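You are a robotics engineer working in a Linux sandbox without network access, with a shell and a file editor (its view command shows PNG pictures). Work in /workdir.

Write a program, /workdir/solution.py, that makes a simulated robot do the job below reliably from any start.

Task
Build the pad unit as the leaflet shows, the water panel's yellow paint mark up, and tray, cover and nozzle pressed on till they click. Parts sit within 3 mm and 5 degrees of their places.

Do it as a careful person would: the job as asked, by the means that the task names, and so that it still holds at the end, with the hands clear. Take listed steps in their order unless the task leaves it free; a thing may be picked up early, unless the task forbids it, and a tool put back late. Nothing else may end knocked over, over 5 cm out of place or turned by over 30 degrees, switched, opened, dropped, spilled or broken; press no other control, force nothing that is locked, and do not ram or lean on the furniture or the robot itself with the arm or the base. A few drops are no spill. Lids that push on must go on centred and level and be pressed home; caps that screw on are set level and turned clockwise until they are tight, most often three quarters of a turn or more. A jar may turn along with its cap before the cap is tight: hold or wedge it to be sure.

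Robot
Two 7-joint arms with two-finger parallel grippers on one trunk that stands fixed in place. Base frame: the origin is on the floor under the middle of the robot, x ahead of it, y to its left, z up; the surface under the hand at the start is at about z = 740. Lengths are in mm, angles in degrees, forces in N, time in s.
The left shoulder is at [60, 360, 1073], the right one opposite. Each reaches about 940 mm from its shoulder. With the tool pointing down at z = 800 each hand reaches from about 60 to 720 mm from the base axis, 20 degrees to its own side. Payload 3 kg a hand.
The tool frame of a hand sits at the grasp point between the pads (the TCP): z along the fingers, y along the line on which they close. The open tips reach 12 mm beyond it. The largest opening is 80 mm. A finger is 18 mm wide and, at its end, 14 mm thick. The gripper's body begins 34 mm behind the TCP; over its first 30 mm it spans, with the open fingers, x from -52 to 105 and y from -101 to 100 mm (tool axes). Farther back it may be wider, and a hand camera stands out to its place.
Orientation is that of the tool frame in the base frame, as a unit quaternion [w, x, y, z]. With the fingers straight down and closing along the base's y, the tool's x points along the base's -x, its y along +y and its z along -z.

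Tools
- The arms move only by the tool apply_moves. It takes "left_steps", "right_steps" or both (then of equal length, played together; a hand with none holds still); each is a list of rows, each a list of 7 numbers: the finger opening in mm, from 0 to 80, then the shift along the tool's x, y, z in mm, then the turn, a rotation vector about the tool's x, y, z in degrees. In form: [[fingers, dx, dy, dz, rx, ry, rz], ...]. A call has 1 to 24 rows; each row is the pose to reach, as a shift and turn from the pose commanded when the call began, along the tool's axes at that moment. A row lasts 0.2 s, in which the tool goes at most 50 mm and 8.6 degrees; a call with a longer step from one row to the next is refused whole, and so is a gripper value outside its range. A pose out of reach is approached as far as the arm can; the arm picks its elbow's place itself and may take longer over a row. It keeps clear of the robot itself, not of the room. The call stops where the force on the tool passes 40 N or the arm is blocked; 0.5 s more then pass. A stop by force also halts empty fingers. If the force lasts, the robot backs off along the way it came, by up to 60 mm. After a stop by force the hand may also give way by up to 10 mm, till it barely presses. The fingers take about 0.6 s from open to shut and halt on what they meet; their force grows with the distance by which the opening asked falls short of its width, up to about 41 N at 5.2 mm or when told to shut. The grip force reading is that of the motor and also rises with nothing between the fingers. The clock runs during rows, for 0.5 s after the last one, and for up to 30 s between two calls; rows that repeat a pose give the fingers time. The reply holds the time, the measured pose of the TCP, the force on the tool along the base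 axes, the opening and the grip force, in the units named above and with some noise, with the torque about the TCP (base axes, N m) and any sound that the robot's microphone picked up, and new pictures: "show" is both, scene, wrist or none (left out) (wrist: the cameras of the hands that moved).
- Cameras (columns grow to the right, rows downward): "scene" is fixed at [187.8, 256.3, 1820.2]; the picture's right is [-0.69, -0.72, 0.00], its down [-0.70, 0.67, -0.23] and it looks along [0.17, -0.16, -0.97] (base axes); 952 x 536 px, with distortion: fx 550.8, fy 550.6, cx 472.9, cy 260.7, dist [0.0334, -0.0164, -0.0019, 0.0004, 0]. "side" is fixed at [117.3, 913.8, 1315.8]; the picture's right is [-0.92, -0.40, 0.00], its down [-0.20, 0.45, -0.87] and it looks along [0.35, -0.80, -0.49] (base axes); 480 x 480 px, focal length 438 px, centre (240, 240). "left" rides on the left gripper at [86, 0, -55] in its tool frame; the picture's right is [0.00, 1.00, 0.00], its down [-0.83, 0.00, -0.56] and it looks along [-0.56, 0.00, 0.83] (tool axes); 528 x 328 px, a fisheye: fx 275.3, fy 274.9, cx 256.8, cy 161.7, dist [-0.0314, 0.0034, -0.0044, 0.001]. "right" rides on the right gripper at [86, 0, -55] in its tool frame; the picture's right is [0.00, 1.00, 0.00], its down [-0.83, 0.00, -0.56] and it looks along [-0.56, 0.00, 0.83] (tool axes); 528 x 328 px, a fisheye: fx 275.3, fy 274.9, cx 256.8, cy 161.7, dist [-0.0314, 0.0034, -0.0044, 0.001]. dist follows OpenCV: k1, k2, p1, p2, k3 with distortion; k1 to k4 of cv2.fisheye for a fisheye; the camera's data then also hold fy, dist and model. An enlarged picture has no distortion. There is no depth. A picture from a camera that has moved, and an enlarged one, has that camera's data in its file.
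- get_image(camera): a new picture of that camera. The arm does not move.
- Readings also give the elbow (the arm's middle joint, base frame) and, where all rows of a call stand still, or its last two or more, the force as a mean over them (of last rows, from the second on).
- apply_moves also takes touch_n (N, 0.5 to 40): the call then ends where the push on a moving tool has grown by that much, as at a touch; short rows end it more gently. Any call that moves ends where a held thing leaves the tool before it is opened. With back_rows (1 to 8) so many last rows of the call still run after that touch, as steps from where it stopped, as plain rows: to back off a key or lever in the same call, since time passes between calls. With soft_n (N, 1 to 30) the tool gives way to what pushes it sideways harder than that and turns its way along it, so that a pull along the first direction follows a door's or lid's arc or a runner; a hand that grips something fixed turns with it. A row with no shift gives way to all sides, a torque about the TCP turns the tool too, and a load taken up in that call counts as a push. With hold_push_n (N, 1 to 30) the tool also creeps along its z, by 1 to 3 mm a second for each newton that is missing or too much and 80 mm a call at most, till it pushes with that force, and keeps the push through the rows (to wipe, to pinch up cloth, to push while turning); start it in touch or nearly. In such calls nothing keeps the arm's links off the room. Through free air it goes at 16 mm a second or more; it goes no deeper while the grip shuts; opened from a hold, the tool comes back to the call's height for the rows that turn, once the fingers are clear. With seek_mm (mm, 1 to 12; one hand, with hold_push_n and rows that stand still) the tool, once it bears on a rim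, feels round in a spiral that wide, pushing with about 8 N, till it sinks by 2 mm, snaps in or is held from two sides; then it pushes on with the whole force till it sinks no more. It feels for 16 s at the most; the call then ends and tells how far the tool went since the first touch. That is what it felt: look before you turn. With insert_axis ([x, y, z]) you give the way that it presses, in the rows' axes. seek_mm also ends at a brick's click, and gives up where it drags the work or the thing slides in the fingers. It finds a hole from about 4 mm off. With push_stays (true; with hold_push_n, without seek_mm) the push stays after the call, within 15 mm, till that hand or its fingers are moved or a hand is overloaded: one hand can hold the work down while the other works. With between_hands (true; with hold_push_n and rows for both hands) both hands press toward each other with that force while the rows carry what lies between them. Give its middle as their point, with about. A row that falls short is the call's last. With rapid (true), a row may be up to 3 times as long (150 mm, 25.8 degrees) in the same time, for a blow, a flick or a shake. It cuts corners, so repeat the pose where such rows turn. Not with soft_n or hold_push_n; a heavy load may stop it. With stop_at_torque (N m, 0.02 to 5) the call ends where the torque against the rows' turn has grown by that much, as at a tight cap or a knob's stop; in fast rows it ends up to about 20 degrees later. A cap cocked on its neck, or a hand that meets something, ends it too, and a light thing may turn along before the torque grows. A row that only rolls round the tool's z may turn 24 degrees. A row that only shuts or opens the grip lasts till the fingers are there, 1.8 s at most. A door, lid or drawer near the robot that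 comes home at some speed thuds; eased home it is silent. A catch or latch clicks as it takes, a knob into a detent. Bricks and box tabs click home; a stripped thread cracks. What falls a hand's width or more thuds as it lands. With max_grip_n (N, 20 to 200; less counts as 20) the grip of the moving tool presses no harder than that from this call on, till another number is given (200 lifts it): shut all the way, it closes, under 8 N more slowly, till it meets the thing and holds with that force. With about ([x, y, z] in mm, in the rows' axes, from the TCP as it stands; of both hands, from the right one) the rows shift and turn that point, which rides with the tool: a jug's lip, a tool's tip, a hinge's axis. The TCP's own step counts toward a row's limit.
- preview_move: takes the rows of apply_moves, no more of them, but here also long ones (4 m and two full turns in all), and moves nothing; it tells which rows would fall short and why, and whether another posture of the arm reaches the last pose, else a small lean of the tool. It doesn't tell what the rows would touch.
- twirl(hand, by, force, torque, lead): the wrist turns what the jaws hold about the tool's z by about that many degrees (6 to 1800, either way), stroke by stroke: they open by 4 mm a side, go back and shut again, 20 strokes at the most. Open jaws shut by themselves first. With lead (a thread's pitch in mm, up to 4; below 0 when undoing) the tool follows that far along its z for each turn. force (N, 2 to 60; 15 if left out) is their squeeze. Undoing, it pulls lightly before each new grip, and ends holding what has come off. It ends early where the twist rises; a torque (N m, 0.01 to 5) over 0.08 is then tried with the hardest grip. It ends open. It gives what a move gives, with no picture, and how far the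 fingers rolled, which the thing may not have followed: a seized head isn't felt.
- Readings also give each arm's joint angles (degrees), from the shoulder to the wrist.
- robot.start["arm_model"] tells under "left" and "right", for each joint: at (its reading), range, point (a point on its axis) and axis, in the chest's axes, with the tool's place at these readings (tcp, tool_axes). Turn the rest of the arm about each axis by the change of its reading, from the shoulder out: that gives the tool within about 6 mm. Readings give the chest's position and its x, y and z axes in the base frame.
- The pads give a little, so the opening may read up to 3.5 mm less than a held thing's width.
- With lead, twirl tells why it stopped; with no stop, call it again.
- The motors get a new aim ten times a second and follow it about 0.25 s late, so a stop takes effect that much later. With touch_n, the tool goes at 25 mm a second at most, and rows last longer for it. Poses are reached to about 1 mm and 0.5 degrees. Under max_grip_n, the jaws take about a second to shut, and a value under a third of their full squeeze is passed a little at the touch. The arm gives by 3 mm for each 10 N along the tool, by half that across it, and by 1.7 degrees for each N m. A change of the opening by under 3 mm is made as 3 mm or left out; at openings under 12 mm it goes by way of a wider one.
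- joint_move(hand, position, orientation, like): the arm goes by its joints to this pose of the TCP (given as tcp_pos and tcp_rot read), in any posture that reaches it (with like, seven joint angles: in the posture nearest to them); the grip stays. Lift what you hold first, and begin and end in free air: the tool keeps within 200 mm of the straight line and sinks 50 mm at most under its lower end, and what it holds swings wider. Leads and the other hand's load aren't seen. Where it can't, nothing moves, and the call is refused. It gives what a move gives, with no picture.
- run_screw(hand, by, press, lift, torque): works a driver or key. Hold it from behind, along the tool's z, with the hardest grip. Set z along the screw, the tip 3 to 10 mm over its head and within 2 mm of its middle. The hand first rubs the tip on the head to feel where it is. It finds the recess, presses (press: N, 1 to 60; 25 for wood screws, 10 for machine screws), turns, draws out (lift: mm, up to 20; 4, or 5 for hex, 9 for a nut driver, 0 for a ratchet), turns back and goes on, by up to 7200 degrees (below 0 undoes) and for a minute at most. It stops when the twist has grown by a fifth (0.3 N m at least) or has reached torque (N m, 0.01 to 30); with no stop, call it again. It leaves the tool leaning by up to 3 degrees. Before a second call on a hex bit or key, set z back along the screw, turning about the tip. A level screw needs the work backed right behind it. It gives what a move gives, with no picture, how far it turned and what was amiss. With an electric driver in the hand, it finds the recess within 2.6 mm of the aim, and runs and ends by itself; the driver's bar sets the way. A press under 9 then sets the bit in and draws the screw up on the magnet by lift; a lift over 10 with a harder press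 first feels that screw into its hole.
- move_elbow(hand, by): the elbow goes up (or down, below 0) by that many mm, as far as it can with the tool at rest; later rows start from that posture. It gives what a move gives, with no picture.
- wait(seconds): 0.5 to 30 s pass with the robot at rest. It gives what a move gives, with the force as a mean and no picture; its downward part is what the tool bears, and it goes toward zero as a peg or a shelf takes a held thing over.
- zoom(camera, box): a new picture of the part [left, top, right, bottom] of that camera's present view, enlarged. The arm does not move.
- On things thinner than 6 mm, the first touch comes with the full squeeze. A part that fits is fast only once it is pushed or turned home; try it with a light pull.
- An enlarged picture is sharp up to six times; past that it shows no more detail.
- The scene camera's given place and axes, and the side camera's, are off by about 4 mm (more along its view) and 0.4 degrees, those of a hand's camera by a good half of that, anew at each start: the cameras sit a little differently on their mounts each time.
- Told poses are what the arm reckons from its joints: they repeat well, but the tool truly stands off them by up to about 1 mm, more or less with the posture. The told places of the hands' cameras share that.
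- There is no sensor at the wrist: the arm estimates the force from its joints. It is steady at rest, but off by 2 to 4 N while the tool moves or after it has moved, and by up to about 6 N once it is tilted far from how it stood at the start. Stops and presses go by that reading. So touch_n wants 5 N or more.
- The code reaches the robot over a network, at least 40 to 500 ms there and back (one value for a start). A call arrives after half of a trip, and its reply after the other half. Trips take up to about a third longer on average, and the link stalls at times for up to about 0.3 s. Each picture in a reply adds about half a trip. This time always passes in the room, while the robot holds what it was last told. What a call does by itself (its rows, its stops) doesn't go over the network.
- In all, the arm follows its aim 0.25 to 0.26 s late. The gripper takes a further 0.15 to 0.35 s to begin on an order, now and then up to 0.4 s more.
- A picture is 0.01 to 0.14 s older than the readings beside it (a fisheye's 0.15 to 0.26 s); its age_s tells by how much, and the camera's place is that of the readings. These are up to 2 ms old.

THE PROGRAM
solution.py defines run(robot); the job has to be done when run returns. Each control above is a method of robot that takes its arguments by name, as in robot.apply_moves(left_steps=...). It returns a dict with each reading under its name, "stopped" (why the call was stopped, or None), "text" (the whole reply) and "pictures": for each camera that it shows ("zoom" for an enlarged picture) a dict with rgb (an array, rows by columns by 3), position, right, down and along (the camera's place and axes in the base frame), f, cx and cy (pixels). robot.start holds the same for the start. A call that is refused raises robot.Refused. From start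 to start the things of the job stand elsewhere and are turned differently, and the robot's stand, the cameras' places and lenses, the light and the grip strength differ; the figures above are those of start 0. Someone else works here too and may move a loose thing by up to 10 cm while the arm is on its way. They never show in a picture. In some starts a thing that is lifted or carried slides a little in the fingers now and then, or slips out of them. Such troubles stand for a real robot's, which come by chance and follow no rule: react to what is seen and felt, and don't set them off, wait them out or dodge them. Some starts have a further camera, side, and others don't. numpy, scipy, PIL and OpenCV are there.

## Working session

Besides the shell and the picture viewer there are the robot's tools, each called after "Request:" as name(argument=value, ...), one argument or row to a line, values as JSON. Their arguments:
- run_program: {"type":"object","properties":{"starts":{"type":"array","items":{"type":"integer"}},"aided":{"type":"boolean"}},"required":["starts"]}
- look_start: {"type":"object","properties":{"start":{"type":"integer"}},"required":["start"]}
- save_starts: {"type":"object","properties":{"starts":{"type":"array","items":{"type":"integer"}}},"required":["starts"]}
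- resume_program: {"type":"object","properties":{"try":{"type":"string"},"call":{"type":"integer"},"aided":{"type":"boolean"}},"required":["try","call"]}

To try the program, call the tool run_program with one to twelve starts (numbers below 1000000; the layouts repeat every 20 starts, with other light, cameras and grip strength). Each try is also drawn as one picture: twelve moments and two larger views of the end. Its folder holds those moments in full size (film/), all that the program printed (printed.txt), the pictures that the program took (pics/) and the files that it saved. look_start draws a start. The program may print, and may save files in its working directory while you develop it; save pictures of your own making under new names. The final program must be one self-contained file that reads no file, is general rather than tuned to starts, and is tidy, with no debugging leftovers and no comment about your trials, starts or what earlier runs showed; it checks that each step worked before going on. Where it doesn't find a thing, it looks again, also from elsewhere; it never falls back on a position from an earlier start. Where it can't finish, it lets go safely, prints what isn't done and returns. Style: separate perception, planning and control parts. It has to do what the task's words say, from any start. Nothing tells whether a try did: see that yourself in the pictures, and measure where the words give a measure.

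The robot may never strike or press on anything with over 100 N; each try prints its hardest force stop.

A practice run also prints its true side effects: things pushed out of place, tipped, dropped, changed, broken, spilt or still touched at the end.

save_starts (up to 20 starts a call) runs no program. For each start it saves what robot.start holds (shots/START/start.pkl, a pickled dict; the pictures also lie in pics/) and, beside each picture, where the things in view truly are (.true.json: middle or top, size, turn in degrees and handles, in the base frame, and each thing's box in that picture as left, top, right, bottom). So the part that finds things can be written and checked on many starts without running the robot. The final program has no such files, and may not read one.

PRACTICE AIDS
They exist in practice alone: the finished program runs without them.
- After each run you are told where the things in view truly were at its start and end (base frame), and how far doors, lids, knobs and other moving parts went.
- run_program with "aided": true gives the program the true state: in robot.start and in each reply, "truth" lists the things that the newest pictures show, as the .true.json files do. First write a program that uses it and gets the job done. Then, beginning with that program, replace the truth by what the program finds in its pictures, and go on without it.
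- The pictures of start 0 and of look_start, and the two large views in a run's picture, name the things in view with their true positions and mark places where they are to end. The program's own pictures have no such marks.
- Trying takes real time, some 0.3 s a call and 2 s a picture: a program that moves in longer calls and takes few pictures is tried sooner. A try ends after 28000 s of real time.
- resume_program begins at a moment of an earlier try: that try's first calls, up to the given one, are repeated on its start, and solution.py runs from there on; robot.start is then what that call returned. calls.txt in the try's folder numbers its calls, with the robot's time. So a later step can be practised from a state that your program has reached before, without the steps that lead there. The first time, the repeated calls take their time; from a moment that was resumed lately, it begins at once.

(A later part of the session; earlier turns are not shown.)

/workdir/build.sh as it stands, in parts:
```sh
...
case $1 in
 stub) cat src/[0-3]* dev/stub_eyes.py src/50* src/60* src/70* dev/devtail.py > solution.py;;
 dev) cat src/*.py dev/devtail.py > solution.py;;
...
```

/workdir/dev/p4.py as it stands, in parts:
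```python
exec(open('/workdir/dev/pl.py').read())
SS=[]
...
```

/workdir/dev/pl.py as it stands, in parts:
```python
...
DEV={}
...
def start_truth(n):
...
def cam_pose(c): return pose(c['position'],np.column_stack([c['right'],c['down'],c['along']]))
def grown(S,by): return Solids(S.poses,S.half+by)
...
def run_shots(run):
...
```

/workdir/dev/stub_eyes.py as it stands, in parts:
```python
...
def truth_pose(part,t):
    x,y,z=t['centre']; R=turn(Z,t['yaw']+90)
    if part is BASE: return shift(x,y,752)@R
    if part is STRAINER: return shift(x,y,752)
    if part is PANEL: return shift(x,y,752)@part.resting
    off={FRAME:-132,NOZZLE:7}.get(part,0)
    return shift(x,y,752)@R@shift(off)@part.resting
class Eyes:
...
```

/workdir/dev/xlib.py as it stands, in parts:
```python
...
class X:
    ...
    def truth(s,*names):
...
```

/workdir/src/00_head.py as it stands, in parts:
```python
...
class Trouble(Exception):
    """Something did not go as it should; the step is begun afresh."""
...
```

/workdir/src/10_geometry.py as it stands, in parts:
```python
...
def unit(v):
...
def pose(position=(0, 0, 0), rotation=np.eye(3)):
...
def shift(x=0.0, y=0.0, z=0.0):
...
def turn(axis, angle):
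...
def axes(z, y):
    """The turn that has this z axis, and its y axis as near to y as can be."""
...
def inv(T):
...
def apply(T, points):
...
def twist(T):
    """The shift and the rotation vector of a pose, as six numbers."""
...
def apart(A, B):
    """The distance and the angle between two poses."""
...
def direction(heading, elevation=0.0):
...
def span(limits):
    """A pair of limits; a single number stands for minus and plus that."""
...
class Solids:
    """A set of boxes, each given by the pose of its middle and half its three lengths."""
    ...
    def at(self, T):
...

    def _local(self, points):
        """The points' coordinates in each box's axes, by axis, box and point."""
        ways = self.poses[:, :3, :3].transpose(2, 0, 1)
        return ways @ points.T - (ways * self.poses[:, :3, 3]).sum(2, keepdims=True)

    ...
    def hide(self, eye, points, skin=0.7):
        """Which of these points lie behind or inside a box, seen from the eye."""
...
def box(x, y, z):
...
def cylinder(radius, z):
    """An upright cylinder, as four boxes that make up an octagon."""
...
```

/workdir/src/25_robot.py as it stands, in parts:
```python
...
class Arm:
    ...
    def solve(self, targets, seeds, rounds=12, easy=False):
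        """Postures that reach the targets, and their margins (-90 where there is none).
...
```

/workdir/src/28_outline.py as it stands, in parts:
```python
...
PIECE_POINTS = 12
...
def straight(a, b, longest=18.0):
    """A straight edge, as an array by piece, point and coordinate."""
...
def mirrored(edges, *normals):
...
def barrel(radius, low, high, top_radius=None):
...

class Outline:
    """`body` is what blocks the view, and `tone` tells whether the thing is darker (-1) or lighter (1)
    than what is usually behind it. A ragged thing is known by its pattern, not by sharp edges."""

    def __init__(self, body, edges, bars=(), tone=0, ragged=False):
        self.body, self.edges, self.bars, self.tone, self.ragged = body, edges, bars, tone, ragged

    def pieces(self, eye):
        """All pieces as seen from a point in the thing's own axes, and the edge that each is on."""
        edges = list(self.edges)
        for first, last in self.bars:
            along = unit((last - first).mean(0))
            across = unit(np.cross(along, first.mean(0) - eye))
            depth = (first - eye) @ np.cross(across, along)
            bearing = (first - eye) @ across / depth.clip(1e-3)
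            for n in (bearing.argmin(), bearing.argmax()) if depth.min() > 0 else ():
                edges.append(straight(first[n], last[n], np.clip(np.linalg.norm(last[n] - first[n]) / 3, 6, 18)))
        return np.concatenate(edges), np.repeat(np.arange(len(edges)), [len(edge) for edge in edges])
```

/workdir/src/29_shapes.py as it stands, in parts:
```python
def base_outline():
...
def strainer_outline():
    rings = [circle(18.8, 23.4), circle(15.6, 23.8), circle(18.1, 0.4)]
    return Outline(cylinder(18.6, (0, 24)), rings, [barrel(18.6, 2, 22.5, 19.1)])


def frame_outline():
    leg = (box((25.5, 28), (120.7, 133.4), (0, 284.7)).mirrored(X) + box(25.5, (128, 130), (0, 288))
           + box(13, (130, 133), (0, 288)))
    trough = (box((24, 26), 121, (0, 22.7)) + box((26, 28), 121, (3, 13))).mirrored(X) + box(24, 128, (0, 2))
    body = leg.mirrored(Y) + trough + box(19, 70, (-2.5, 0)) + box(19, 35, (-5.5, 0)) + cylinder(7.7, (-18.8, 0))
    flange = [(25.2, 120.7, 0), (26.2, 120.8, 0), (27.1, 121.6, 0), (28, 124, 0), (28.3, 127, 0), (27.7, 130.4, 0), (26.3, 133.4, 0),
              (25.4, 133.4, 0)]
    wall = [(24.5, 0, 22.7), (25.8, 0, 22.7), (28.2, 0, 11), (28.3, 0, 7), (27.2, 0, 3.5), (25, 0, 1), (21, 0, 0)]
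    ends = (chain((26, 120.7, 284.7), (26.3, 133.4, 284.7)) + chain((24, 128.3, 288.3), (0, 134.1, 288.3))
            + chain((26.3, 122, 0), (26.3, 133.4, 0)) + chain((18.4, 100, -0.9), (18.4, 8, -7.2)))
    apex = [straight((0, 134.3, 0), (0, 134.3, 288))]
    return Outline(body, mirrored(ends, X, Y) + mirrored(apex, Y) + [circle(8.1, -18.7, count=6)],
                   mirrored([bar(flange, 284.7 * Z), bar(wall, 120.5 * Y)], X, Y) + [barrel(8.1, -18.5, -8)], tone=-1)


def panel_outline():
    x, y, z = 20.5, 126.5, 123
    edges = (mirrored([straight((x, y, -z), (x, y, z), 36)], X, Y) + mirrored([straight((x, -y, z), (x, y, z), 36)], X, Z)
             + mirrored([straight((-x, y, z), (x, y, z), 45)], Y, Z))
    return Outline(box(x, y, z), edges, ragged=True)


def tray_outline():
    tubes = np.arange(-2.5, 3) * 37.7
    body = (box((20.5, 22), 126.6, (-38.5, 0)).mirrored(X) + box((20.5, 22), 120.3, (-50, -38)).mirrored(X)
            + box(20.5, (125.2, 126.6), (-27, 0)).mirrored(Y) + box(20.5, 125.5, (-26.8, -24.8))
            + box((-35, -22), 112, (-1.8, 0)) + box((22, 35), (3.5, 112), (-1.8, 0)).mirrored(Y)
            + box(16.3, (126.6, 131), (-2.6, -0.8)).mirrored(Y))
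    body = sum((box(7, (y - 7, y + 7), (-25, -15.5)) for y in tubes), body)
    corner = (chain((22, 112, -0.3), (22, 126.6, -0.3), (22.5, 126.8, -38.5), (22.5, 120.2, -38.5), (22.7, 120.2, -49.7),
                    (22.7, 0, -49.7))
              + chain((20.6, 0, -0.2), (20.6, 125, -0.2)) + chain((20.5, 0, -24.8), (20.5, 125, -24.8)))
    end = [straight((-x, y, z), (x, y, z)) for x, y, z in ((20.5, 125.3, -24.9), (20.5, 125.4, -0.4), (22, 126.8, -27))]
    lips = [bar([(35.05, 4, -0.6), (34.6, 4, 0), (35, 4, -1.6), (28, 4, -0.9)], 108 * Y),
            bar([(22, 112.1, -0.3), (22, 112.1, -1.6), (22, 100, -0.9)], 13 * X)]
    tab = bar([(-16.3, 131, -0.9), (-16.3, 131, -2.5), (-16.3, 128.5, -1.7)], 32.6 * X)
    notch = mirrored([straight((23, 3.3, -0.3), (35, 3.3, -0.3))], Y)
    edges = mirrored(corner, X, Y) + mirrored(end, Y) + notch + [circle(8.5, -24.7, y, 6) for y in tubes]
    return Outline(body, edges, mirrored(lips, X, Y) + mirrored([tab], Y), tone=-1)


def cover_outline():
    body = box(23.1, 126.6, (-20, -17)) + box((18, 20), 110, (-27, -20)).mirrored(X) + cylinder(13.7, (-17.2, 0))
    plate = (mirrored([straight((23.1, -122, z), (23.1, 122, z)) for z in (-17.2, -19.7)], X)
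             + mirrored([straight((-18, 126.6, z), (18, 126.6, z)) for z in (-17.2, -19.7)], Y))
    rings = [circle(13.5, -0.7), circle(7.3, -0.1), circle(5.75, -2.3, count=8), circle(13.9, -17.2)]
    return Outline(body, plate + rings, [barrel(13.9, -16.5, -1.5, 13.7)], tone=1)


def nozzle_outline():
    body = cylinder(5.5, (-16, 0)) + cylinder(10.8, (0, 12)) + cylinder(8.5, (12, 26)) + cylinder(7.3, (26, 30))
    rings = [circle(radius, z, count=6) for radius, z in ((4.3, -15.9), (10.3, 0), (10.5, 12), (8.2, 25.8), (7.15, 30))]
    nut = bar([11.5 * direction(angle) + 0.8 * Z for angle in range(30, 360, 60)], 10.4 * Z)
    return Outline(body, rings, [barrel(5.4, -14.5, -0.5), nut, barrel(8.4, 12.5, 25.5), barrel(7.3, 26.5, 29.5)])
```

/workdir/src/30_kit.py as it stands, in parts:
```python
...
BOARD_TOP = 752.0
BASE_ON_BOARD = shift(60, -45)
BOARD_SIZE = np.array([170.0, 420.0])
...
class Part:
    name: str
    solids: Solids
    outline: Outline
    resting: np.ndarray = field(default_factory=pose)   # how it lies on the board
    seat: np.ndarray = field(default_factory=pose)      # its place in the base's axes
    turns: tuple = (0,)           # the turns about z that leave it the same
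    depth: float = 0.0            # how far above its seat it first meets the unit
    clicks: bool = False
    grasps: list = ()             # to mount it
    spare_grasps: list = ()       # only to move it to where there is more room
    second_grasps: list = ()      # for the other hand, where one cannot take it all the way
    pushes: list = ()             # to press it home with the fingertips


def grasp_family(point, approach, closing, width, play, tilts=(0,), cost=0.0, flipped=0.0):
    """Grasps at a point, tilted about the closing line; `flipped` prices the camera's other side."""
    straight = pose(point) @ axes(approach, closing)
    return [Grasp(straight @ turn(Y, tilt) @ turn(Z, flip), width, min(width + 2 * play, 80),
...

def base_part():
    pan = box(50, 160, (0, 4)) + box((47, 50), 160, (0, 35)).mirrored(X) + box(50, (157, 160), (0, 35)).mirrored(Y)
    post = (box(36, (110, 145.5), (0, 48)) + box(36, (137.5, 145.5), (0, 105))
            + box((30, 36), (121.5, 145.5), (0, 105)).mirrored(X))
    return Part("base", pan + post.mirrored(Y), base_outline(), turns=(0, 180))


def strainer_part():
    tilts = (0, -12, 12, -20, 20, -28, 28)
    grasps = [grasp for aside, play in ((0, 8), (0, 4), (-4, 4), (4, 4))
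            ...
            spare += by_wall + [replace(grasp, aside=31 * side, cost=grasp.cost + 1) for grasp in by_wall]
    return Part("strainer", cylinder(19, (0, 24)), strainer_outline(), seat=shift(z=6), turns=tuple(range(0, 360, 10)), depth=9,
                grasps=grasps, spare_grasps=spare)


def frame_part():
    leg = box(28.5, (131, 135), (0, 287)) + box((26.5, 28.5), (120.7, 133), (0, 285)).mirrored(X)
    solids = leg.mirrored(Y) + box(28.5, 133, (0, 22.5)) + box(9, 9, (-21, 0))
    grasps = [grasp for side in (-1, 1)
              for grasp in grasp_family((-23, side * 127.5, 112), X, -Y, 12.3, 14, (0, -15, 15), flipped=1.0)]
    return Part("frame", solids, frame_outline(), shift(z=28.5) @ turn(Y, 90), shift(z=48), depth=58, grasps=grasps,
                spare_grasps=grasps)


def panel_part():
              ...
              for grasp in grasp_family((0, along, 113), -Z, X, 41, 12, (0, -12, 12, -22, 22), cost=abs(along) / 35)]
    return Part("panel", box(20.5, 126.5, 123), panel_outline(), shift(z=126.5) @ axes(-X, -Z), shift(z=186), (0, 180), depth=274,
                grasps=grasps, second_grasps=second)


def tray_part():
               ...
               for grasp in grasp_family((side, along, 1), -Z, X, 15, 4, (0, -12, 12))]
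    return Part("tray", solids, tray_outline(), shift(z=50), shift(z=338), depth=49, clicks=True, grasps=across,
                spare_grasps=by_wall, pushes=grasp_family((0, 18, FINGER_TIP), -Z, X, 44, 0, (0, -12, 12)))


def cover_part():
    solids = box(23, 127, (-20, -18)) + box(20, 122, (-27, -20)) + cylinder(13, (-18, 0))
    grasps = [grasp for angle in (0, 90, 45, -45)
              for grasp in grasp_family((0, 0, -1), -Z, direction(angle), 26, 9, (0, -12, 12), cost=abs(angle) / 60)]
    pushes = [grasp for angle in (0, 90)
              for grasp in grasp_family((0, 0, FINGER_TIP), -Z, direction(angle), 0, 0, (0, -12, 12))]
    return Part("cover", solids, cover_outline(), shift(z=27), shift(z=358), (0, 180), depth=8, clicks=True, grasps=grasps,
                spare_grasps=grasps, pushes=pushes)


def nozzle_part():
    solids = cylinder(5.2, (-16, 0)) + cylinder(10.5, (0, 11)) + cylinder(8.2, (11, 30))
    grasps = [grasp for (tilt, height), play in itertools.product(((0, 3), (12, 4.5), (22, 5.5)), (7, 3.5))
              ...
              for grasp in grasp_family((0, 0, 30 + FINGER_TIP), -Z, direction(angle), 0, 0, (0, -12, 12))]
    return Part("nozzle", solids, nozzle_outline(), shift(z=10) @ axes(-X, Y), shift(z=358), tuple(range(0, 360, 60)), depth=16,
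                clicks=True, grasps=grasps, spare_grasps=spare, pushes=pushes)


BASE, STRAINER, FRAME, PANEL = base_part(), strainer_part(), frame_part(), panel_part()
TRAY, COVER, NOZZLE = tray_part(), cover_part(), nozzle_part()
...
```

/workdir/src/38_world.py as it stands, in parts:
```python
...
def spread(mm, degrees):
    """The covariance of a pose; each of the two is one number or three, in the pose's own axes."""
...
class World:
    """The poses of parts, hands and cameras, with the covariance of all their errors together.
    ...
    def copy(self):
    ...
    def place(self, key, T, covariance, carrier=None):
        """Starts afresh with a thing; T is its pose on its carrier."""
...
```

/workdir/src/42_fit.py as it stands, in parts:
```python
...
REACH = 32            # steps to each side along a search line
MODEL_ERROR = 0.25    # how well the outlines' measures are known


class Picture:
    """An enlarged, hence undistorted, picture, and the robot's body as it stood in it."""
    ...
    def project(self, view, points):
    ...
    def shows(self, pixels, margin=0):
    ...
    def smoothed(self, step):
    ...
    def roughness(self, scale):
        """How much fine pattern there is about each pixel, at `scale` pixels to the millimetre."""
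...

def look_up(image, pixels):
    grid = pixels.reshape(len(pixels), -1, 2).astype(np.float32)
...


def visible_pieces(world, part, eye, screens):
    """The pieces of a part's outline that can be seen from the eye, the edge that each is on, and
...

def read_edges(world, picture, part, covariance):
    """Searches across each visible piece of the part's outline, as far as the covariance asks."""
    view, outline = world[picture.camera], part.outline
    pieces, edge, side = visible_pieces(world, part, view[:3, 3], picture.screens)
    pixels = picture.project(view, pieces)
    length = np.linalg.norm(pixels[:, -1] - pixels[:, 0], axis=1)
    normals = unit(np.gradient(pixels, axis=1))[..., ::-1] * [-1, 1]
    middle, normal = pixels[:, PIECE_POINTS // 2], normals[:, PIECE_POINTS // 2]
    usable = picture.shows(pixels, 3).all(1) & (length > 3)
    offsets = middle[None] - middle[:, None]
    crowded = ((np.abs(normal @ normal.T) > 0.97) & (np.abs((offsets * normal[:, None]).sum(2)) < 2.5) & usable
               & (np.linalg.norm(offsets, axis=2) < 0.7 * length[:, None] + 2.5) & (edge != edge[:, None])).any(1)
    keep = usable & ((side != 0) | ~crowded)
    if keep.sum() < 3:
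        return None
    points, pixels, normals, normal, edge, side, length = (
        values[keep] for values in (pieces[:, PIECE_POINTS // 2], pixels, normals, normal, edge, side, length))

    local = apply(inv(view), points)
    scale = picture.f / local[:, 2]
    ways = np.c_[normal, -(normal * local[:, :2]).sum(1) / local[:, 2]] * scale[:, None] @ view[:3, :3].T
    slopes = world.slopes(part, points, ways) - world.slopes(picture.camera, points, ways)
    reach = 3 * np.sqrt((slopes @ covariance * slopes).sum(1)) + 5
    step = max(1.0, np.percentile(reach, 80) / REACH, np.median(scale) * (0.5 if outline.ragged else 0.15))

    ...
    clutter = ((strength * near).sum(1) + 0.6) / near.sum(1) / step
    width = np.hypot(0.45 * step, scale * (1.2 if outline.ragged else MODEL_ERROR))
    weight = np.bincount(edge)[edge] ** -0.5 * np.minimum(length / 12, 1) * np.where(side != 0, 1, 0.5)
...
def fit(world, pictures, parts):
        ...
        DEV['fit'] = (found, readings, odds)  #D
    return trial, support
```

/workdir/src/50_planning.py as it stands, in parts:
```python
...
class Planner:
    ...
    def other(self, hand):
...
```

```bash
cd /workdir && export OMP_NUM_THREADS=1 && python - <<'EOF'
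s=open('src/28_outline.py').read()
a=s.index('class Outline:'); b=s.index('    def pieces(self, eye):')
s=s[:a]+'''def colour(light=9, warm=9, green=9, rough=9):
    """Limits of how much lighter, warmer and greener than the board's wood a thing is, and how patterned."""
    return np.array([span(limits) for limits in (light, warm, green, rough)])


@dataclass
class Outline:
    body: Solids          # what blocks the view
    edges: list
    bars: list = ()       # rounded stretches, whose edges depend on the view
    colour: np.ndarray = None
    tone: int = 0         # whether it is darker (-1) or lighter (1) than what is usually behind it
    ragged: bool = False  # known by its pattern, not by sharp edges
    token: tuple = ()     # lines across what tells its ends apart, and the tint that changes along them

'''+s[b:]
open('src/28_outline.py','w').write(s)
s=open('src/29_shapes.py').read()
for a,b in [("[barrel(18.6, 2, 22.5, 19.1)])","[barrel(18.6, 2, 22.5, 19.1)], colour(warm=(-9, -0.83)))"),
("[barrel(8.1, -18.5, -8)], tone=-1)","[barrel(8.1, -18.5, -8)],\n                   BLACK, tone=-1)"),
("edges, ragged=True)","edges, (), colour(warm=(-0.6, -0.18), rough=(0.45, 9)), ragged=True,\n                   token=([straight((side, -45, z - 5), (side, 45, z - 5), 99)[0] for side in (-x, 0, x)], WARM))"),
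("mirrored([tab], Y), tone=-1)","mirrored([tab], Y), BLACK, tone=-1,\n                   token=([straight((x, -9, 0), (x, 9, 0))[0] for x in (27, 29, 31)], LIGHT))"),
("[barrel(13.9, -16.5, -1.5, 13.7)], tone=1)","[barrel(13.9, -16.5, -1.5, 13.7)], colour((0.3, 9), (-0.7, -0.25)), tone=1)"),
("barrel(7.3, 26.5, 29.5)])","barrel(7.3, 26.5, 29.5)],\n                   colour(warm=(0.1, 9), green=(0.075, 9)), token=([straight((0, 0, 18), (0, 0, 31))[0]], WARM))"),
]:
    assert a in s,a
    s=s.replace(a,b)
s='''LIGHT, WARM = 0, 1
BLACK = colour((-9, -0.25), (-0.85, -0.2))


def board_outline():
    return Outline(box(*BOARD_SIZE, (-1, 0)), [], colour=colour(warm=0.22))


def pads_outline(opening):
    corners = np.array([(8.4, 0, 8.8), (8.6, 9.8, 8.8), (10.75, 8.8, -6.5), (-6.5, 7.65, -7.9), (-7.9, -0.15, -7)])
    corners[:, 1] += opening / 2
    edges = mirrored([straight(a, b, 5) for a, b in zip(corners, corners[1:])], Y)
    return Outline(box(6, (opening / 2, opening / 2 + 7), (-5, 8)).mirrored(Y), edges)


'''+s
open('src/29_shapes.py','w').write(s)

s=open('src/42_fit.py').read()
a=s.index('def read_edges'); b=s.index('    reach = 3 * np.sqrt')
s=s[:a]+'''def read_edges(world, picture, part, covariance):
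    """Searches across each visible piece of the part's outline, as far as the covariance asks."""
    view, outline = world[picture.camera], part.outline
    pieces, edge, side = visible_pieces(world, part, view[:3, 3], picture.screens)
    pixels = picture.project(view, pieces)
    usable = picture.shows(pixels, 3).all(1) & (np.linalg.norm(pixels[:, -1] - pixels[:, 0], axis=1) > 3)
    pieces, pixels, edge, side = (values[usable] for values in (pieces, pixels, edge, side))
    length = np.linalg.norm(pixels[:, -1] - pixels[:, 0], axis=1)
    normals = unit(np.gradient(pixels, axis=1))[..., ::-1] * [-1, 1]
    middle, normal = pixels[:, PIECE_POINTS // 2], normals[:, PIECE_POINTS // 2]
    offsets = middle[None] - middle[:, None]
    crowded = ((np.abs(normal @ normal.T) > 0.97) & (np.abs((offsets * normal[:, None]).sum(2)) < 2.5)
               & (np.linalg.norm(offsets, axis=2) < 0.7 * length[:, None] + 2.5) & (edge != edge[:, None])).any(1)
    keep = (side != 0) | ~crowded
    if keep.sum() < 3:
        return None
    points, pixels, normals, normal, edge, side, length = (
        values[keep] for values in (pieces[:, PIECE_POINTS // 2], pixels, normals, normal, edge, side, length))

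    local = apply(inv(view), points)
    scale = picture.f / local[:, 2]
    ways = np.c_[normal, -(normal * local[:, :2]).sum(1) / local[:, 2]] * scale[:, None] @ view[:3, :3].T
    slopes = world.slopes(part, points, ways) - world.slopes(picture.camera, points, ways)
'''+s[b:]
s=s.replace("scale * (1.2 if outline.ragged else MODEL_ERROR))","scale * model_error(outline))")
s=s.replace("MODEL_ERROR = 0.25    # how well the outlines' measures are known\n","")
s=s.replace("def look_up(",'''def model_error(outline):
    """How closely the true edges keep to an outline."""
    return 1.2 if outline.ragged else 0.25


def look_up(''')
s+='''def foresee(world, view, screens, parts):
    """The world's covariance as it would be after a picture of these parts by a hand camera at this pose."""
    trial, eye = world.copy(), view[:3, 3]
    trial.place("trial camera", view, spread(1, 0.2))
    known = np.zeros_like(trial.covariance)
    for part in parts:
        pieces, edge, side = visible_pieces(world, part, eye, screens)
        points = pieces[:, PIECE_POINTS // 2]
        rays, local = points - eye, apply(inv(view), points)
        ways = np.cross(unit(rays), pieces[:, -1] - pieces[:, 0])
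        distance = np.linalg.norm(rays, axis=1)
        weight = (np.bincount(edge)[edge] ** -0.5 * np.where(side != 0, 0.8, 0.2)
                  * np.minimum(np.linalg.norm(ways, axis=1) * 50 / distance, 1)
                  * (np.abs(local[:, :2]).max(1) < 0.8 * local[:, 2]))
        slopes = trial.slopes(part, points, unit(ways)) - trial.slopes("trial camera", points, unit(ways))
        known += slopes.T * weight / (model_error(part.outline) ** 2 + (distance / 1000) ** 2) @ slopes
    trial.covariance = np.linalg.solve(np.eye(len(known)) + trial.covariance @ known, trial.covariance)
    return trial


'''
s=s.replace("    return trial, support\n\n\ndef foresee","    return trial, support\n\n\ndef foresee").replace('''"""The world's covariance as it would be after''','''"""The world with the covariance that it would have after''').replace("a picture of these parts by a hand camera at this pose","a picture of these parts from this pose")
open('src/42_fit.py','w').write(s)

s=open('src/30_kit.py').read()
s=s.replace("    resting: np.ndarray = field(default_factory=pose)   # how it lies on the board\n","    rests: tuple = (pose(),)      # how it may lie on the board, the usual way first\n")
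s=s.replace("    depth: float = 0.0 ","    foot: tuple = (0, 0, 0)       # a corner with which it enters the unit\n    depth: float = 0.0 ")
s=s.replace('''    pushes: list = ()             # to press it home with the fingertips
''','''    pushes: list = ()             # to press it home with the fingertips

    @property
    def feet(self):
        return np.array([(x, y, 1) for x in (-1, 1) for y in (-1, 1)]) * self.foot
''')
a=s.index('def base_part'); b=s.index('def strainer_part')
s=s[:a]+'''def base_part():
    pan = box(50, 160, (0, 6)) + box((47, 50), 160, (0, 35)).mirrored(X) + box(50, (157, 160), (0, 35)).mirrored(Y)
    post = (box(36, (110, 145.5), (0, 45)) + box(36, (137, 145.5), (0, 105))
            + box((29.7, 36), (122, 145.5), (0, 105)).mirrored(X))
    return Part("base", pan + post.mirrored(Y), base_outline(), turns=(0, 180))


'''+s[b:]
for a,b in [('''    return Part("strainer", cylinder(19, (0, 24)), strainer_outline(), seat=shift(z=6), turns=tuple(range(0, 360, 10)), depth=9,
                grasps=grasps, spare_grasps=spare)''','''    rests = (pose(), shift(12, 0, 19) @ axes(-X, Y), shift(z=24) @ turn(Y, 180))
    return Part("strainer", cylinder(19, (0, 24)), strainer_outline(), rests, shift(z=6), tuple(range(0, 360, 10)),
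                depth=9, grasps=grasps, spare_grasps=spare)'''),
('''    leg = box(28.5, (131, 135), (0, 287)) + box((26.5, 28.5), (120.7, 133), (0, 285)).mirrored(X)
    solids = leg.mirrored(Y) + box(28.5, 133, (0, 22.5)) + box(9, 9, (-21, 0))''','''    leg = box(28.5, (129, 134.5), (0, 288)) + box((25.5, 28.5), (120.7, 133.4), (0, 285)).mirrored(X)
    solids = leg.mirrored(Y) + box(28.5, 133, (0, 22.7)) + box(19, 70, (-6, 0)) + box(8, 8, (-19, 0))'''),
('''    return Part("frame", solids, frame_outline(), shift(z=28.5) @ turn(Y, 90), shift(z=48), depth=58, grasps=grasps,
                spare_grasps=grasps)''','''    return Part("frame", solids, frame_outline(), (shift(-134, 0, 28.4) @ turn(Y, 90),), shift(z=46), foot=(28, 133, 0),
                depth=59, grasps=grasps, spare_grasps=grasps)'''),
('''    return Part("panel", box(20.5, 126.5, 123), panel_outline(), shift(z=126.5) @ axes(-X, -Z), shift(z=186), (0, 180), depth=274,
                grasps=grasps, second_grasps=second)''','''    return Part("panel", box(20.5, 126.5, 123), panel_outline(), (shift(z=126.5) @ axes(-X, -Z),), shift(z=186),
                (0, 180), (20, 126, -123), depth=272, grasps=grasps, second_grasps=second)'''),
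('''    return Part("tray", solids, tray_outline(), shift(z=50), shift(z=338), depth=49, clicks=True, grasps=across,
                spare_grasps=by_wall, pushes''','''    return Part("tray", solids, tray_outline(), (shift(z=50),), shift(z=338), foot=(22, 120, -50), depth=47, clicks=True,
                grasps=across, spare_grasps=by_wall, pushes'''),
('''    return Part("cover", solids, cover_outline(), shift(z=27), shift(z=358), (0, 180), depth=8, clicks=True, grasps=grasps,
                spare_grasps=grasps, pushes=pushes)''','''    return Part("cover", solids, cover_outline(), (shift(z=27),), shift(z=358), (0, 180), (20, 110, -27), depth=8,
                clicks=True, grasps=grasps, spare_grasps=grasps, pushes=pushes)'''),
("box(23, 127, (-20, -18)) + box(20, 122, (-27, -20)) + cylinder(13, (-18, 0))","box(23, 127, (-20, -17)) + box(20, 112, (-27, -20)) + cylinder(13.8, (-17, 0))"),
("direction(angle), 26, 9","direction(angle), 27, 9"),
("cylinder(5.2, (-16, 0)) + cylinder(10.5, (0, 11)) + cylinder(8.2, (11, 30))","cylinder(5.4, (-16, 0)) + cylinder(11, (0, 12)) + cylinder(8.4, (12, 30))"),
('''    return Part("nozzle", solids, nozzle_outline(), shift(z=10) @ axes(-X, Y), shift(z=358), tuple(range(0, 360, 60)), depth=16,
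                clicks=True,''','''    return Part("nozzle", solids, nozzle_outline(), (shift(7, 0, 10) @ axes(-X, Y),), shift(z=358),
                tuple(range(0, 360, 60)), (0, 0, -16), depth=16, clicks=True,'''),
("BASE, STRAINER, FRAME, PANEL =",'BOARD = Part("board", box(*BOARD_SIZE, (-12, 0)), board_outline(), turns=(0, 180))\nBASE, STRAINER, FRAME, PANEL ='),
]:
    assert a in s,a
    s=s.replace(a,b)
open('src/30_kit.py','w').write(s)
s=open('src/10_geometry.py').read()
s=s.replace('''    def _local(self, points):''','''    def grown(self, by):
        return Solids(self.poses, self.half + by)

    @property
    def corners(self):
        signs = np.array(list(itertools.product((-1, 1), repeat=3)))
        return np.concatenate([apply(T, signs * half) for T, half in zip(self.poses, self.half)])

    def _local(self, points):''')
open('src/10_geometry.py','w').write(s)
for f in ('dev/pl.py','dev/stub_eyes.py'):
    s=open(f).read().replace("part.resting","part.rests[0]").replace("    off={FRAME:-132,NOZZLE:7}.get(part,0)\n","    off=0\n"); open(f,'w').write(s)
EOF
cat > src/44_search.py <<'EOF'
# ==================================================================================================
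# Perception: searching the bench by colour and rough shape
# ==================================================================================================

CELL = 3.0
GROUND = np.stack(np.meshgrid(np.arange(150, 900, CELL), np.arange(-680, 720, CELL), 0, indexing="ij"), 3)[:, :, 0]
SOFTNESS = np.array([0.3, 0.18, 0.06, 0.3])     # of the limits of a colour
LEAST_MATCH = 0.35


def tints(logs):
    red, green, blue = np.moveaxis(logs, -1, 0)
    return np.stack([(red + green + blue) / 3, red - blue, green - (red + blue) / 2], -1)


class Overview:
    """A picture of the bench, with its colours taken relative to the board's wood."""

    def __init__(self, world, picture):
        self.picture, self.view = picture, world[picture.camera]
        pixels = picture.project(self.view, GROUND + BOARD_TOP * Z)
        own = tints(picture.smoothed(1))
        ground = look_up(own, pixels)[picture.shows(pixels)]
        wooden = ground[:, WARM] > np.percentile(ground[:, WARM], 15) + 0.3 if len(ground) else np.zeros(0, bool)
        if wooden.sum() < 300:
            raise Trouble("the board is not in view")
        scale = picture.f / (self.view[2, 3] - BOARD_TOP)
        self.traits = np.dstack([own - np.median(ground[wooden], 0), picture.roughness(max(scale, 1.5))])

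    def evidence(self, limits, height, known):
        """Over the ground: 1 where this colour shows at this height, -1 where another does, and 0 where
        the robot or one of the known solids is in the way."""
        inside = np.minimum(self.traits - limits[:, 0], limits[:, 1] - self.traits) / SOFTNESS
        fits = np.clip(inside + 0.5, 0, 1).prod(2).astype(np.float32)
        points, eye = GROUND + (BOARD_TOP + height) * Z, self.view[:3, 3]
        pixels = self.picture.project(self.view, points)
        sparse = points[1::3, 1::3]
        beyond = eye + (sparse - eye) * (eye[2] - BOARD_TOP) / (eye[2] - BOARD_TOP - height)
        hidden = (self.picture.screens + known).hide(eye, beyond.reshape(-1, 3)).reshape(sparse.shape[:2])
        seen = cv2.resize(1 - hidden.astype(np.float32), GROUND.shape[1::-1]) * self.picture.shows(pixels)
        return (2 * look_up(fits, pixels)[..., 0] - 1) * seen


def stencil(body):
    """Weights that reward a colour on the body's footprint and punish it round about."""
    height = np.ptp(body.corners[:, 2])
    gap = 2 + 0.15 * min(height, 60)
    count = int((np.linalg.norm(body.corners[:, :2], axis=1).max() + gap + 15) / CELL)
    steps = np.arange(-count, count + 1) * CELL
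    points = np.stack(np.meshgrid(steps, steps, -1, indexing="ij"), 3).reshape(-1, 3)
    footprint = body.hide(1e6 * Z, points, 0).reshape(len(steps), -1)
    away = ndimage.distance_transform_edt(~footprint) * CELL
    ring = (away > gap) & (away < gap + 13)
    return (footprint / footprint.sum() - 0.6 * ring / ring.sum()).astype(np.float32)


def guesses(overview, part, known, bias, count):
    """The best resting poses of a part by its colour. `bias` is added to the match over the ground."""
    found = []
    for rest in part.rests:
        body = part.outline.body.at(rest)
        top, weights = body.corners[:, 2].max(), stencil(body)
        evidence = np.mean([overview.evidence(part.outline.colour, top * share, known)
                            for share in ((0.25, 0.85) if top > 100 else (0.6,))], 0).astype(np.float32)
        period = 360 / len(part.turns) if abs(rest[2, 2]) > 0.9 else 360
        middle = (len(weights) // 2,) * 2
        for yaw in np.linspace(0, period, int(np.ceil(period / max(130 / middle[0], 1.5))), endpoint=False):
            turned = cv2.warpAffine(weights, cv2.getRotationMatrix2D(middle, yaw, 1), weights.shape)
            match = cv2.filter2D(evidence, -1, turned, borderType=cv2.BORDER_CONSTANT) + bias
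            peaks = np.argwhere((match == cv2.dilate(match, np.ones((15, 15)))) & (match > LEAST_MATCH))
            found += [(match[i, j], shift(*GROUND[i, j] + BOARD_TOP * Z) @ turn(Z, yaw) @ rest) for i, j in peaks]
    best = []
    for _, T in sorted(found, key=lambda one: -one[0]):
        if not any(alike(part, T, other, 25, 35) for other in best):
            best.append(T)
            DEV.setdefault('match', []).append(round(float(_), 2))  #D
        if len(best) == count:
            break
    return best


def nearest_turn(part, T, other):
    """Of the poses that look the same as T, the one nearest to the other."""
    return max((T @ turn(Z, angle) for angle in part.turns), key=lambda same: np.sum(same[:3, :3] * other[:3, :3]))


def alike(part, T, other, distance, angle):
    return bool(np.less(apart(nearest_turn(part, T, other), other), (distance, angle)).all())


def distinction(world, picture, part):
    """How clearly the picture shows the part's token at the end where the world has it."""
    if not part.outline.token:
        return 0.0
    lines, tint = part.outline.token
    values = look_up(tints(picture.smoothed(2)), picture.project(world[picture.camera], apply(world[part], lines)))
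    return values[..., tint].std(1).max()


EOF
cat > /tmp/l.py <<'EOF'
exec(open('/workdir/dev/pl.py').read())
for n in range(20,30):
    S=run_shots(f'020_start{n}'); s=S[0]; truth=start_truth(n); t=time.time()
    W=World(); W.place('c',cam_pose(s['pic']),spread(4,.4)); pic=Picture(s['pic'],'c',s['screens']); ov=Overview(W,pic)
    DEV['match']=[]; g=guesses(ov,BOARD,Solids(),0,2); B=nearest_turn(BOARD,g[0],pose()); print(n,'board',DEV['match'],twist(inv(truth[BASE])@B@BASE_ON_BOARD),'%.1fs'%(time.time()-t))
    W.place(BASE,truth[BASE],spread(1,1)); known=BASE.outline.body.at(W[BASE]).grown(3)
    loc=np.abs(apply(inv(B),GROUND))[...,:2]-BOARD_SIZE; bias=-np.clip(loc.max(2)/150,0,9).astype(np.float32)
    for p in (FRAME,PANEL,COVER,TRAY,STRAINER,NOZZLE):
        DEV['match']=[]; t=time.time(); g=guesses(ov,p,known,bias,5)
        print('   ',p.name,'%.1fs'%(time.time()-t),[(m,*np.round(apart(nearest_turn(p,T,truth[p]),truth[p])).astype(int).tolist()) for m,T in zip(DEV['match'],g)])
        known=known+p.outline.body.at(truth[p]).grown(3)
EOF
python /tmp/l.py
```

```text
20 board [0.73, 0.59] [2. 6. 0. 0. 0. 0.] 1.3s
    frame 1.4s [(1.17, 6, 0), (0.85, 199, 89), (0.64, 319, 179), (0.6, 228, 89), (0.55, 129, 3)]
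    panel 0.9s [(0.88, 22, 0), (0.87, 22, 179), (0.82, 104, 96), (0.82, 104, 83), (0.8, 13, 0)]
    cover 0.4s [(1.46, 5, 0), (0.86, 47, 8), (0.5, 135, 8)]
    tray 0.8s [(0.92, 1, 180), (0.92, 1, 0), (0.69, 120, 18), (0.69, 120, 162), (0.5, 123, 25)]
    strainer 0.6s [(1.48, 23, 90), (1.48, 24, 90), (1.48, 26, 90), (1.47, 4, 0), (1.47, 24, 180)]
    nozzle 0.4s [(1.19, 18, 177), (1.18, 6, 1), (0.97, 17, 146), (0.96, 2, 36), (0.91, 22, 140)]
21 board [0.73, 0.5] [-5. -4.  0.  0.  0.  0.] 1.1s
    frame 1.4s [(1.33, 2, 0), (0.91, 194, 90), (0.6, 297, 179), (0.56, 351, 179), (0.54, 195, 90)]
    panel 0.9s [(0.89, 15, 0), (0.88, 15, 179), (0.76, 22, 3), (0.76, 22, 179), (0.64, 33, 5)]
    cover 0.5s [(1.44, 6, 0), (0.87, 45, 8), (0.59, 132, 3), (0.41, 88, 13)]
    tray 0.8s [(1.48, 5, 1), (1.48, 5, 180), (0.52, 91, 23), (0.51, 91, 157), (0.5, 55, 26)]
    strainer 0.6s [(1.55, 20, 90), (1.54, 7, 0), (1.54, 25, 180), (1.53, 26, 90), (1.53, 20, 90)]
    nozzle 0.4s [(0.86, 22, 172), (0.85, 3, 6), (0.77, 17, 151), (0.71, 5, 31), (0.63, 7, 42)]
22 board [0.71, 0.56] [ -1. -10.   0.   0.   0.   0.] 1.3s
    frame 1.4s [(1.19, 11, 0), (0.8, 197, 90), (0.62, 209, 90), (0.61, 267, 0), (0.56, 266, 0)]
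    panel 0.8s [(0.88, 9, 0), (0.87, 9, 179), (0.71, 31, 3), (0.71, 28, 179), (0.68, 47, 179)]
    cover 0.4s [(1.42, 11, 0), (0.87, 42, 8), (0.83, 142, 0), (0.4, 143, 90)]
    tray 0.8s [(1.45, 16, 0), (1.45, 16, 180), (0.46, 47, 155), (0.45, 47, 25)]
    strainer 0.7s [(1.55, 14, 0), (1.55, 28, 180), (1.54, 21, 90), (1.54, 28, 90), (1.51, 30, 90)]
    nozzle 0.4s [(0.76, 14, 1), (0.74, 3, 177), (0.57, 4, 146), (0.55, 13, 36), (0.54, 456, 91)]
23 board [0.77, 0.53] [-8.  2.  0.  0.  0.  0.] 1.2s
    frame 1.4s [(1.31, 8, 0), (0.91, 195, 90), (0.69, 251, 0), (0.62, 309, 179), (0.57, 189, 90)]
    panel 0.8s [(0.88, 22, 0), (0.88, 22, 179), (0.79, 17, 3), (0.79, 17, 179), (0.74, 345, 88)]
    cover 0.5s [(1.42, 10, 0), (0.87, 48, 8), (0.63, 63, 8), (0.57, 128, 13), (0.53, 91, 11)]
    tray 0.7s [(1.52, 7, 0), (1.52, 7, 180), (0.62, 77, 15), (0.61, 77, 165), (0.39, 404, 78)]
    strainer 0.6s [(1.54, 29, 90), (1.54, 22, 90), (1.54, 11, 0), (1.54, 27, 180), (1.51, 31, 90)]
    nozzle 0.4s [(1.18, 8, 3), (1.18, 22, 169), (1.0, 26, 154), (0.9, 13, 34), (0.81, 6, 39)]
24 board [0.77, 0.62] [ 27. -10.   0.   0.   0.   0.] 1.2s
    frame 1.4s [(0.96, 34, 2), (0.58, 129, 0), (0.57, 375, 9), (0.55, 214, 89), (0.54, 37, 7)]
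    panel 0.9s [(0.79, 34, 0), (0.79, 37, 179), (0.62, 45, 23), (0.59, 97, 5), (0.59, 96, 176)]
    cover 0.4s [(1.44, 27, 0), (0.67, 58, 8), (0.45, 154, 90), (0.44, 157, 90), (0.39, 164, 11)]
    tray 0.8s [(1.0, 26, 178), (1.0, 26, 2), (0.66, 173, 176), (0.66, 173, 4), (0.57, 355, 176)]
    strainer 0.6s [(1.43, 25, 0), (1.43, 34, 180), (1.42, 42, 90), (1.42, 27, 90), (1.4, 43, 90)]
    nozzle 0.4s [(0.55, 577, 177), (0.43, 494, 174), (0.42, 493, 11), (0.41, 232, 159), (0.41, 267, 177)]
25 board [0.79, 0.67] [-3.  4.  0.  0.  0.  0.] 1.2s
    frame 1.4s [(1.24, 3, 0), (0.88, 202, 90), (0.69, 314, 179), (0.64, 176, 0), (0.64, 228, 90)]
    panel 0.9s [(0.85, 22, 0), (0.85, 22, 179), (0.78, 14, 0), (0.78, 14, 179), (0.73, 84, 93)]
    cover 0.5s [(1.41, 5, 0), (0.99, 46, 5), (0.36, 131, 8)]
    tray 0.8s [(1.16, 1, 176), (1.16, 1, 5), (0.75, 59, 172), (0.74, 62, 8), (0.58, 156, 168)]
    strainer 0.6s [(1.52, 6, 0), (1.52, 25, 180), (1.5, 24, 90), (1.48, 27, 90), (1.48, 20, 90)]
    nozzle 0.4s [(1.22, 12, 165), (1.22, 8, 1), (1.09, 17, 158), (0.96, 12, 38), (0.92, 1, 35)]
26 board [0.76, 0.56] [-7. -7.  0.  0.  0.  0.] 1.2s
    frame 1.3s [(1.12, 8, 0), (0.83, 316, 179), (0.79, 141, 0), (0.78, 186, 89), (0.64, 278, 0)]
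    panel 0.8s [(0.86, 11, 0), (0.86, 9, 179), (0.79, 91, 88), (0.78, 98, 85), (0.7, 334, 91)]
    cover 0.4s [(1.45, 9, 0), (0.87, 47, 8), (0.74, 103, 5), (0.62, 134, 16), (0.45, 131, 8)]
    tray 0.8s [(1.27, 12, 180), (1.27, 12, 0), (0.7, 139, 180), (0.7, 139, 0), (0.66, 155, 180)]
    strainer 0.6s [(1.5, 9, 0), (1.5, 26, 180), (1.47, 20, 90), (1.47, 26, 90), (1.46, 22, 90)]
    nozzle 0.4s [(1.24, 9, 1), (1.18, 15, 174), (0.99, 19, 149), (0.93, 5, 36), (0.84, 16, 38)]
27 board [0.77, 0.54] [1. 0. 0. 0. 0. 0.] 1.2s
    frame 1.4s [(1.21, 5, 0), (0.89, 202, 90), (0.61, 312, 179), (0.61, 257, 0), (0.61, 229, 90)]
    panel 0.8s [(0.88, 18, 0), (0.88, 18, 179), (0.79, 16, 0), (0.79, 16, 179), (0.73, 88, 88)]
    cover 0.4s [(1.48, 3, 0), (0.98, 45, 5), (0.42, 139, 11), (0.37, 147, 19), (0.36, 131, 0)]
    tray 0.7s [(1.2, 4, 180), (1.2, 4, 0), (0.6, 185, 0), (0.6, 185, 180), (0.52, 51, 160)]
    strainer 0.6s [(1.53, 1, 0), (1.53, 24, 180), (1.52, 23, 90), (1.5, 23, 90), (1.5, 22, 90)]
    nozzle 0.4s [(1.32, 4, 0), (1.28, 13, 175), (0.98, 15, 148), (0.94, 5, 37), (0.91, 8, 37)]
28 board [0.76, 0.52] [-2.  3.  0.  0.  0.  0.] 1.2s
    frame 1.3s [(1.3, 2, 0), (0.84, 199, 89), (0.75, 253, 0), (0.66, 192, 90), (0.61, 260, 2)]
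    panel 0.8s [(0.84, 27, 0), (0.84, 27, 179), (0.77, 22, 176), (0.77, 22, 3), (0.67, 8, 153)]
    cover 0.4s [(1.42, 6, 0), (1.03, 45, 5), (0.68, 141, 5), (0.42, 85, 13)]
    tray 0.7s [(1.53, 1, 0), (1.53, 1, 180), (0.6, 75, 15), (0.59, 75, 165), (0.41, 397, 78)]
    strainer 0.7s [(1.55, 25, 90), (1.54, 23, 90), (1.5, 26, 90), (1.49, 22, 90), (1.48, 28, 90)]
    nozzle 0.4s [(1.16, 5, 1), (1.11, 10, 167), (0.98, 15, 156), (0.89, 14, 36), (0.77, 5, 38)]
29 board [0.7, 0.57] [ 8. -1.  0.  0.  0.  0.] 1.2s
    frame 1.4s [(1.38, 12, 0), (0.84, 206, 90), (0.8, 264, 0), (0.61, 310, 179), (0.61, 145, 3)]
    panel 0.9s [(0.87, 14, 0), (0.87, 14, 179), (0.76, 46, 176), (0.76, 46, 5), (0.6, 48, 39)]
    cover 0.4s [(1.46, 10, 0), (0.86, 41, 8)]
    tray 0.8s [(1.36, 14, 0), (1.36, 14, 180), (0.68, 48, 168), (0.68, 48, 12), (0.61, 74, 162)]
    strainer 0.7s [(1.55, 12, 0), (1.55, 27, 180), (1.55, 21, 90), (1.55, 27, 90), (1.53, 28, 90)]
    nozzle 0.4s [(1.34, 11, 0), (1.28, 20, 176), (0.91, 19, 147), (0.86, 4, 36), (0.85, 16, 37)]
```

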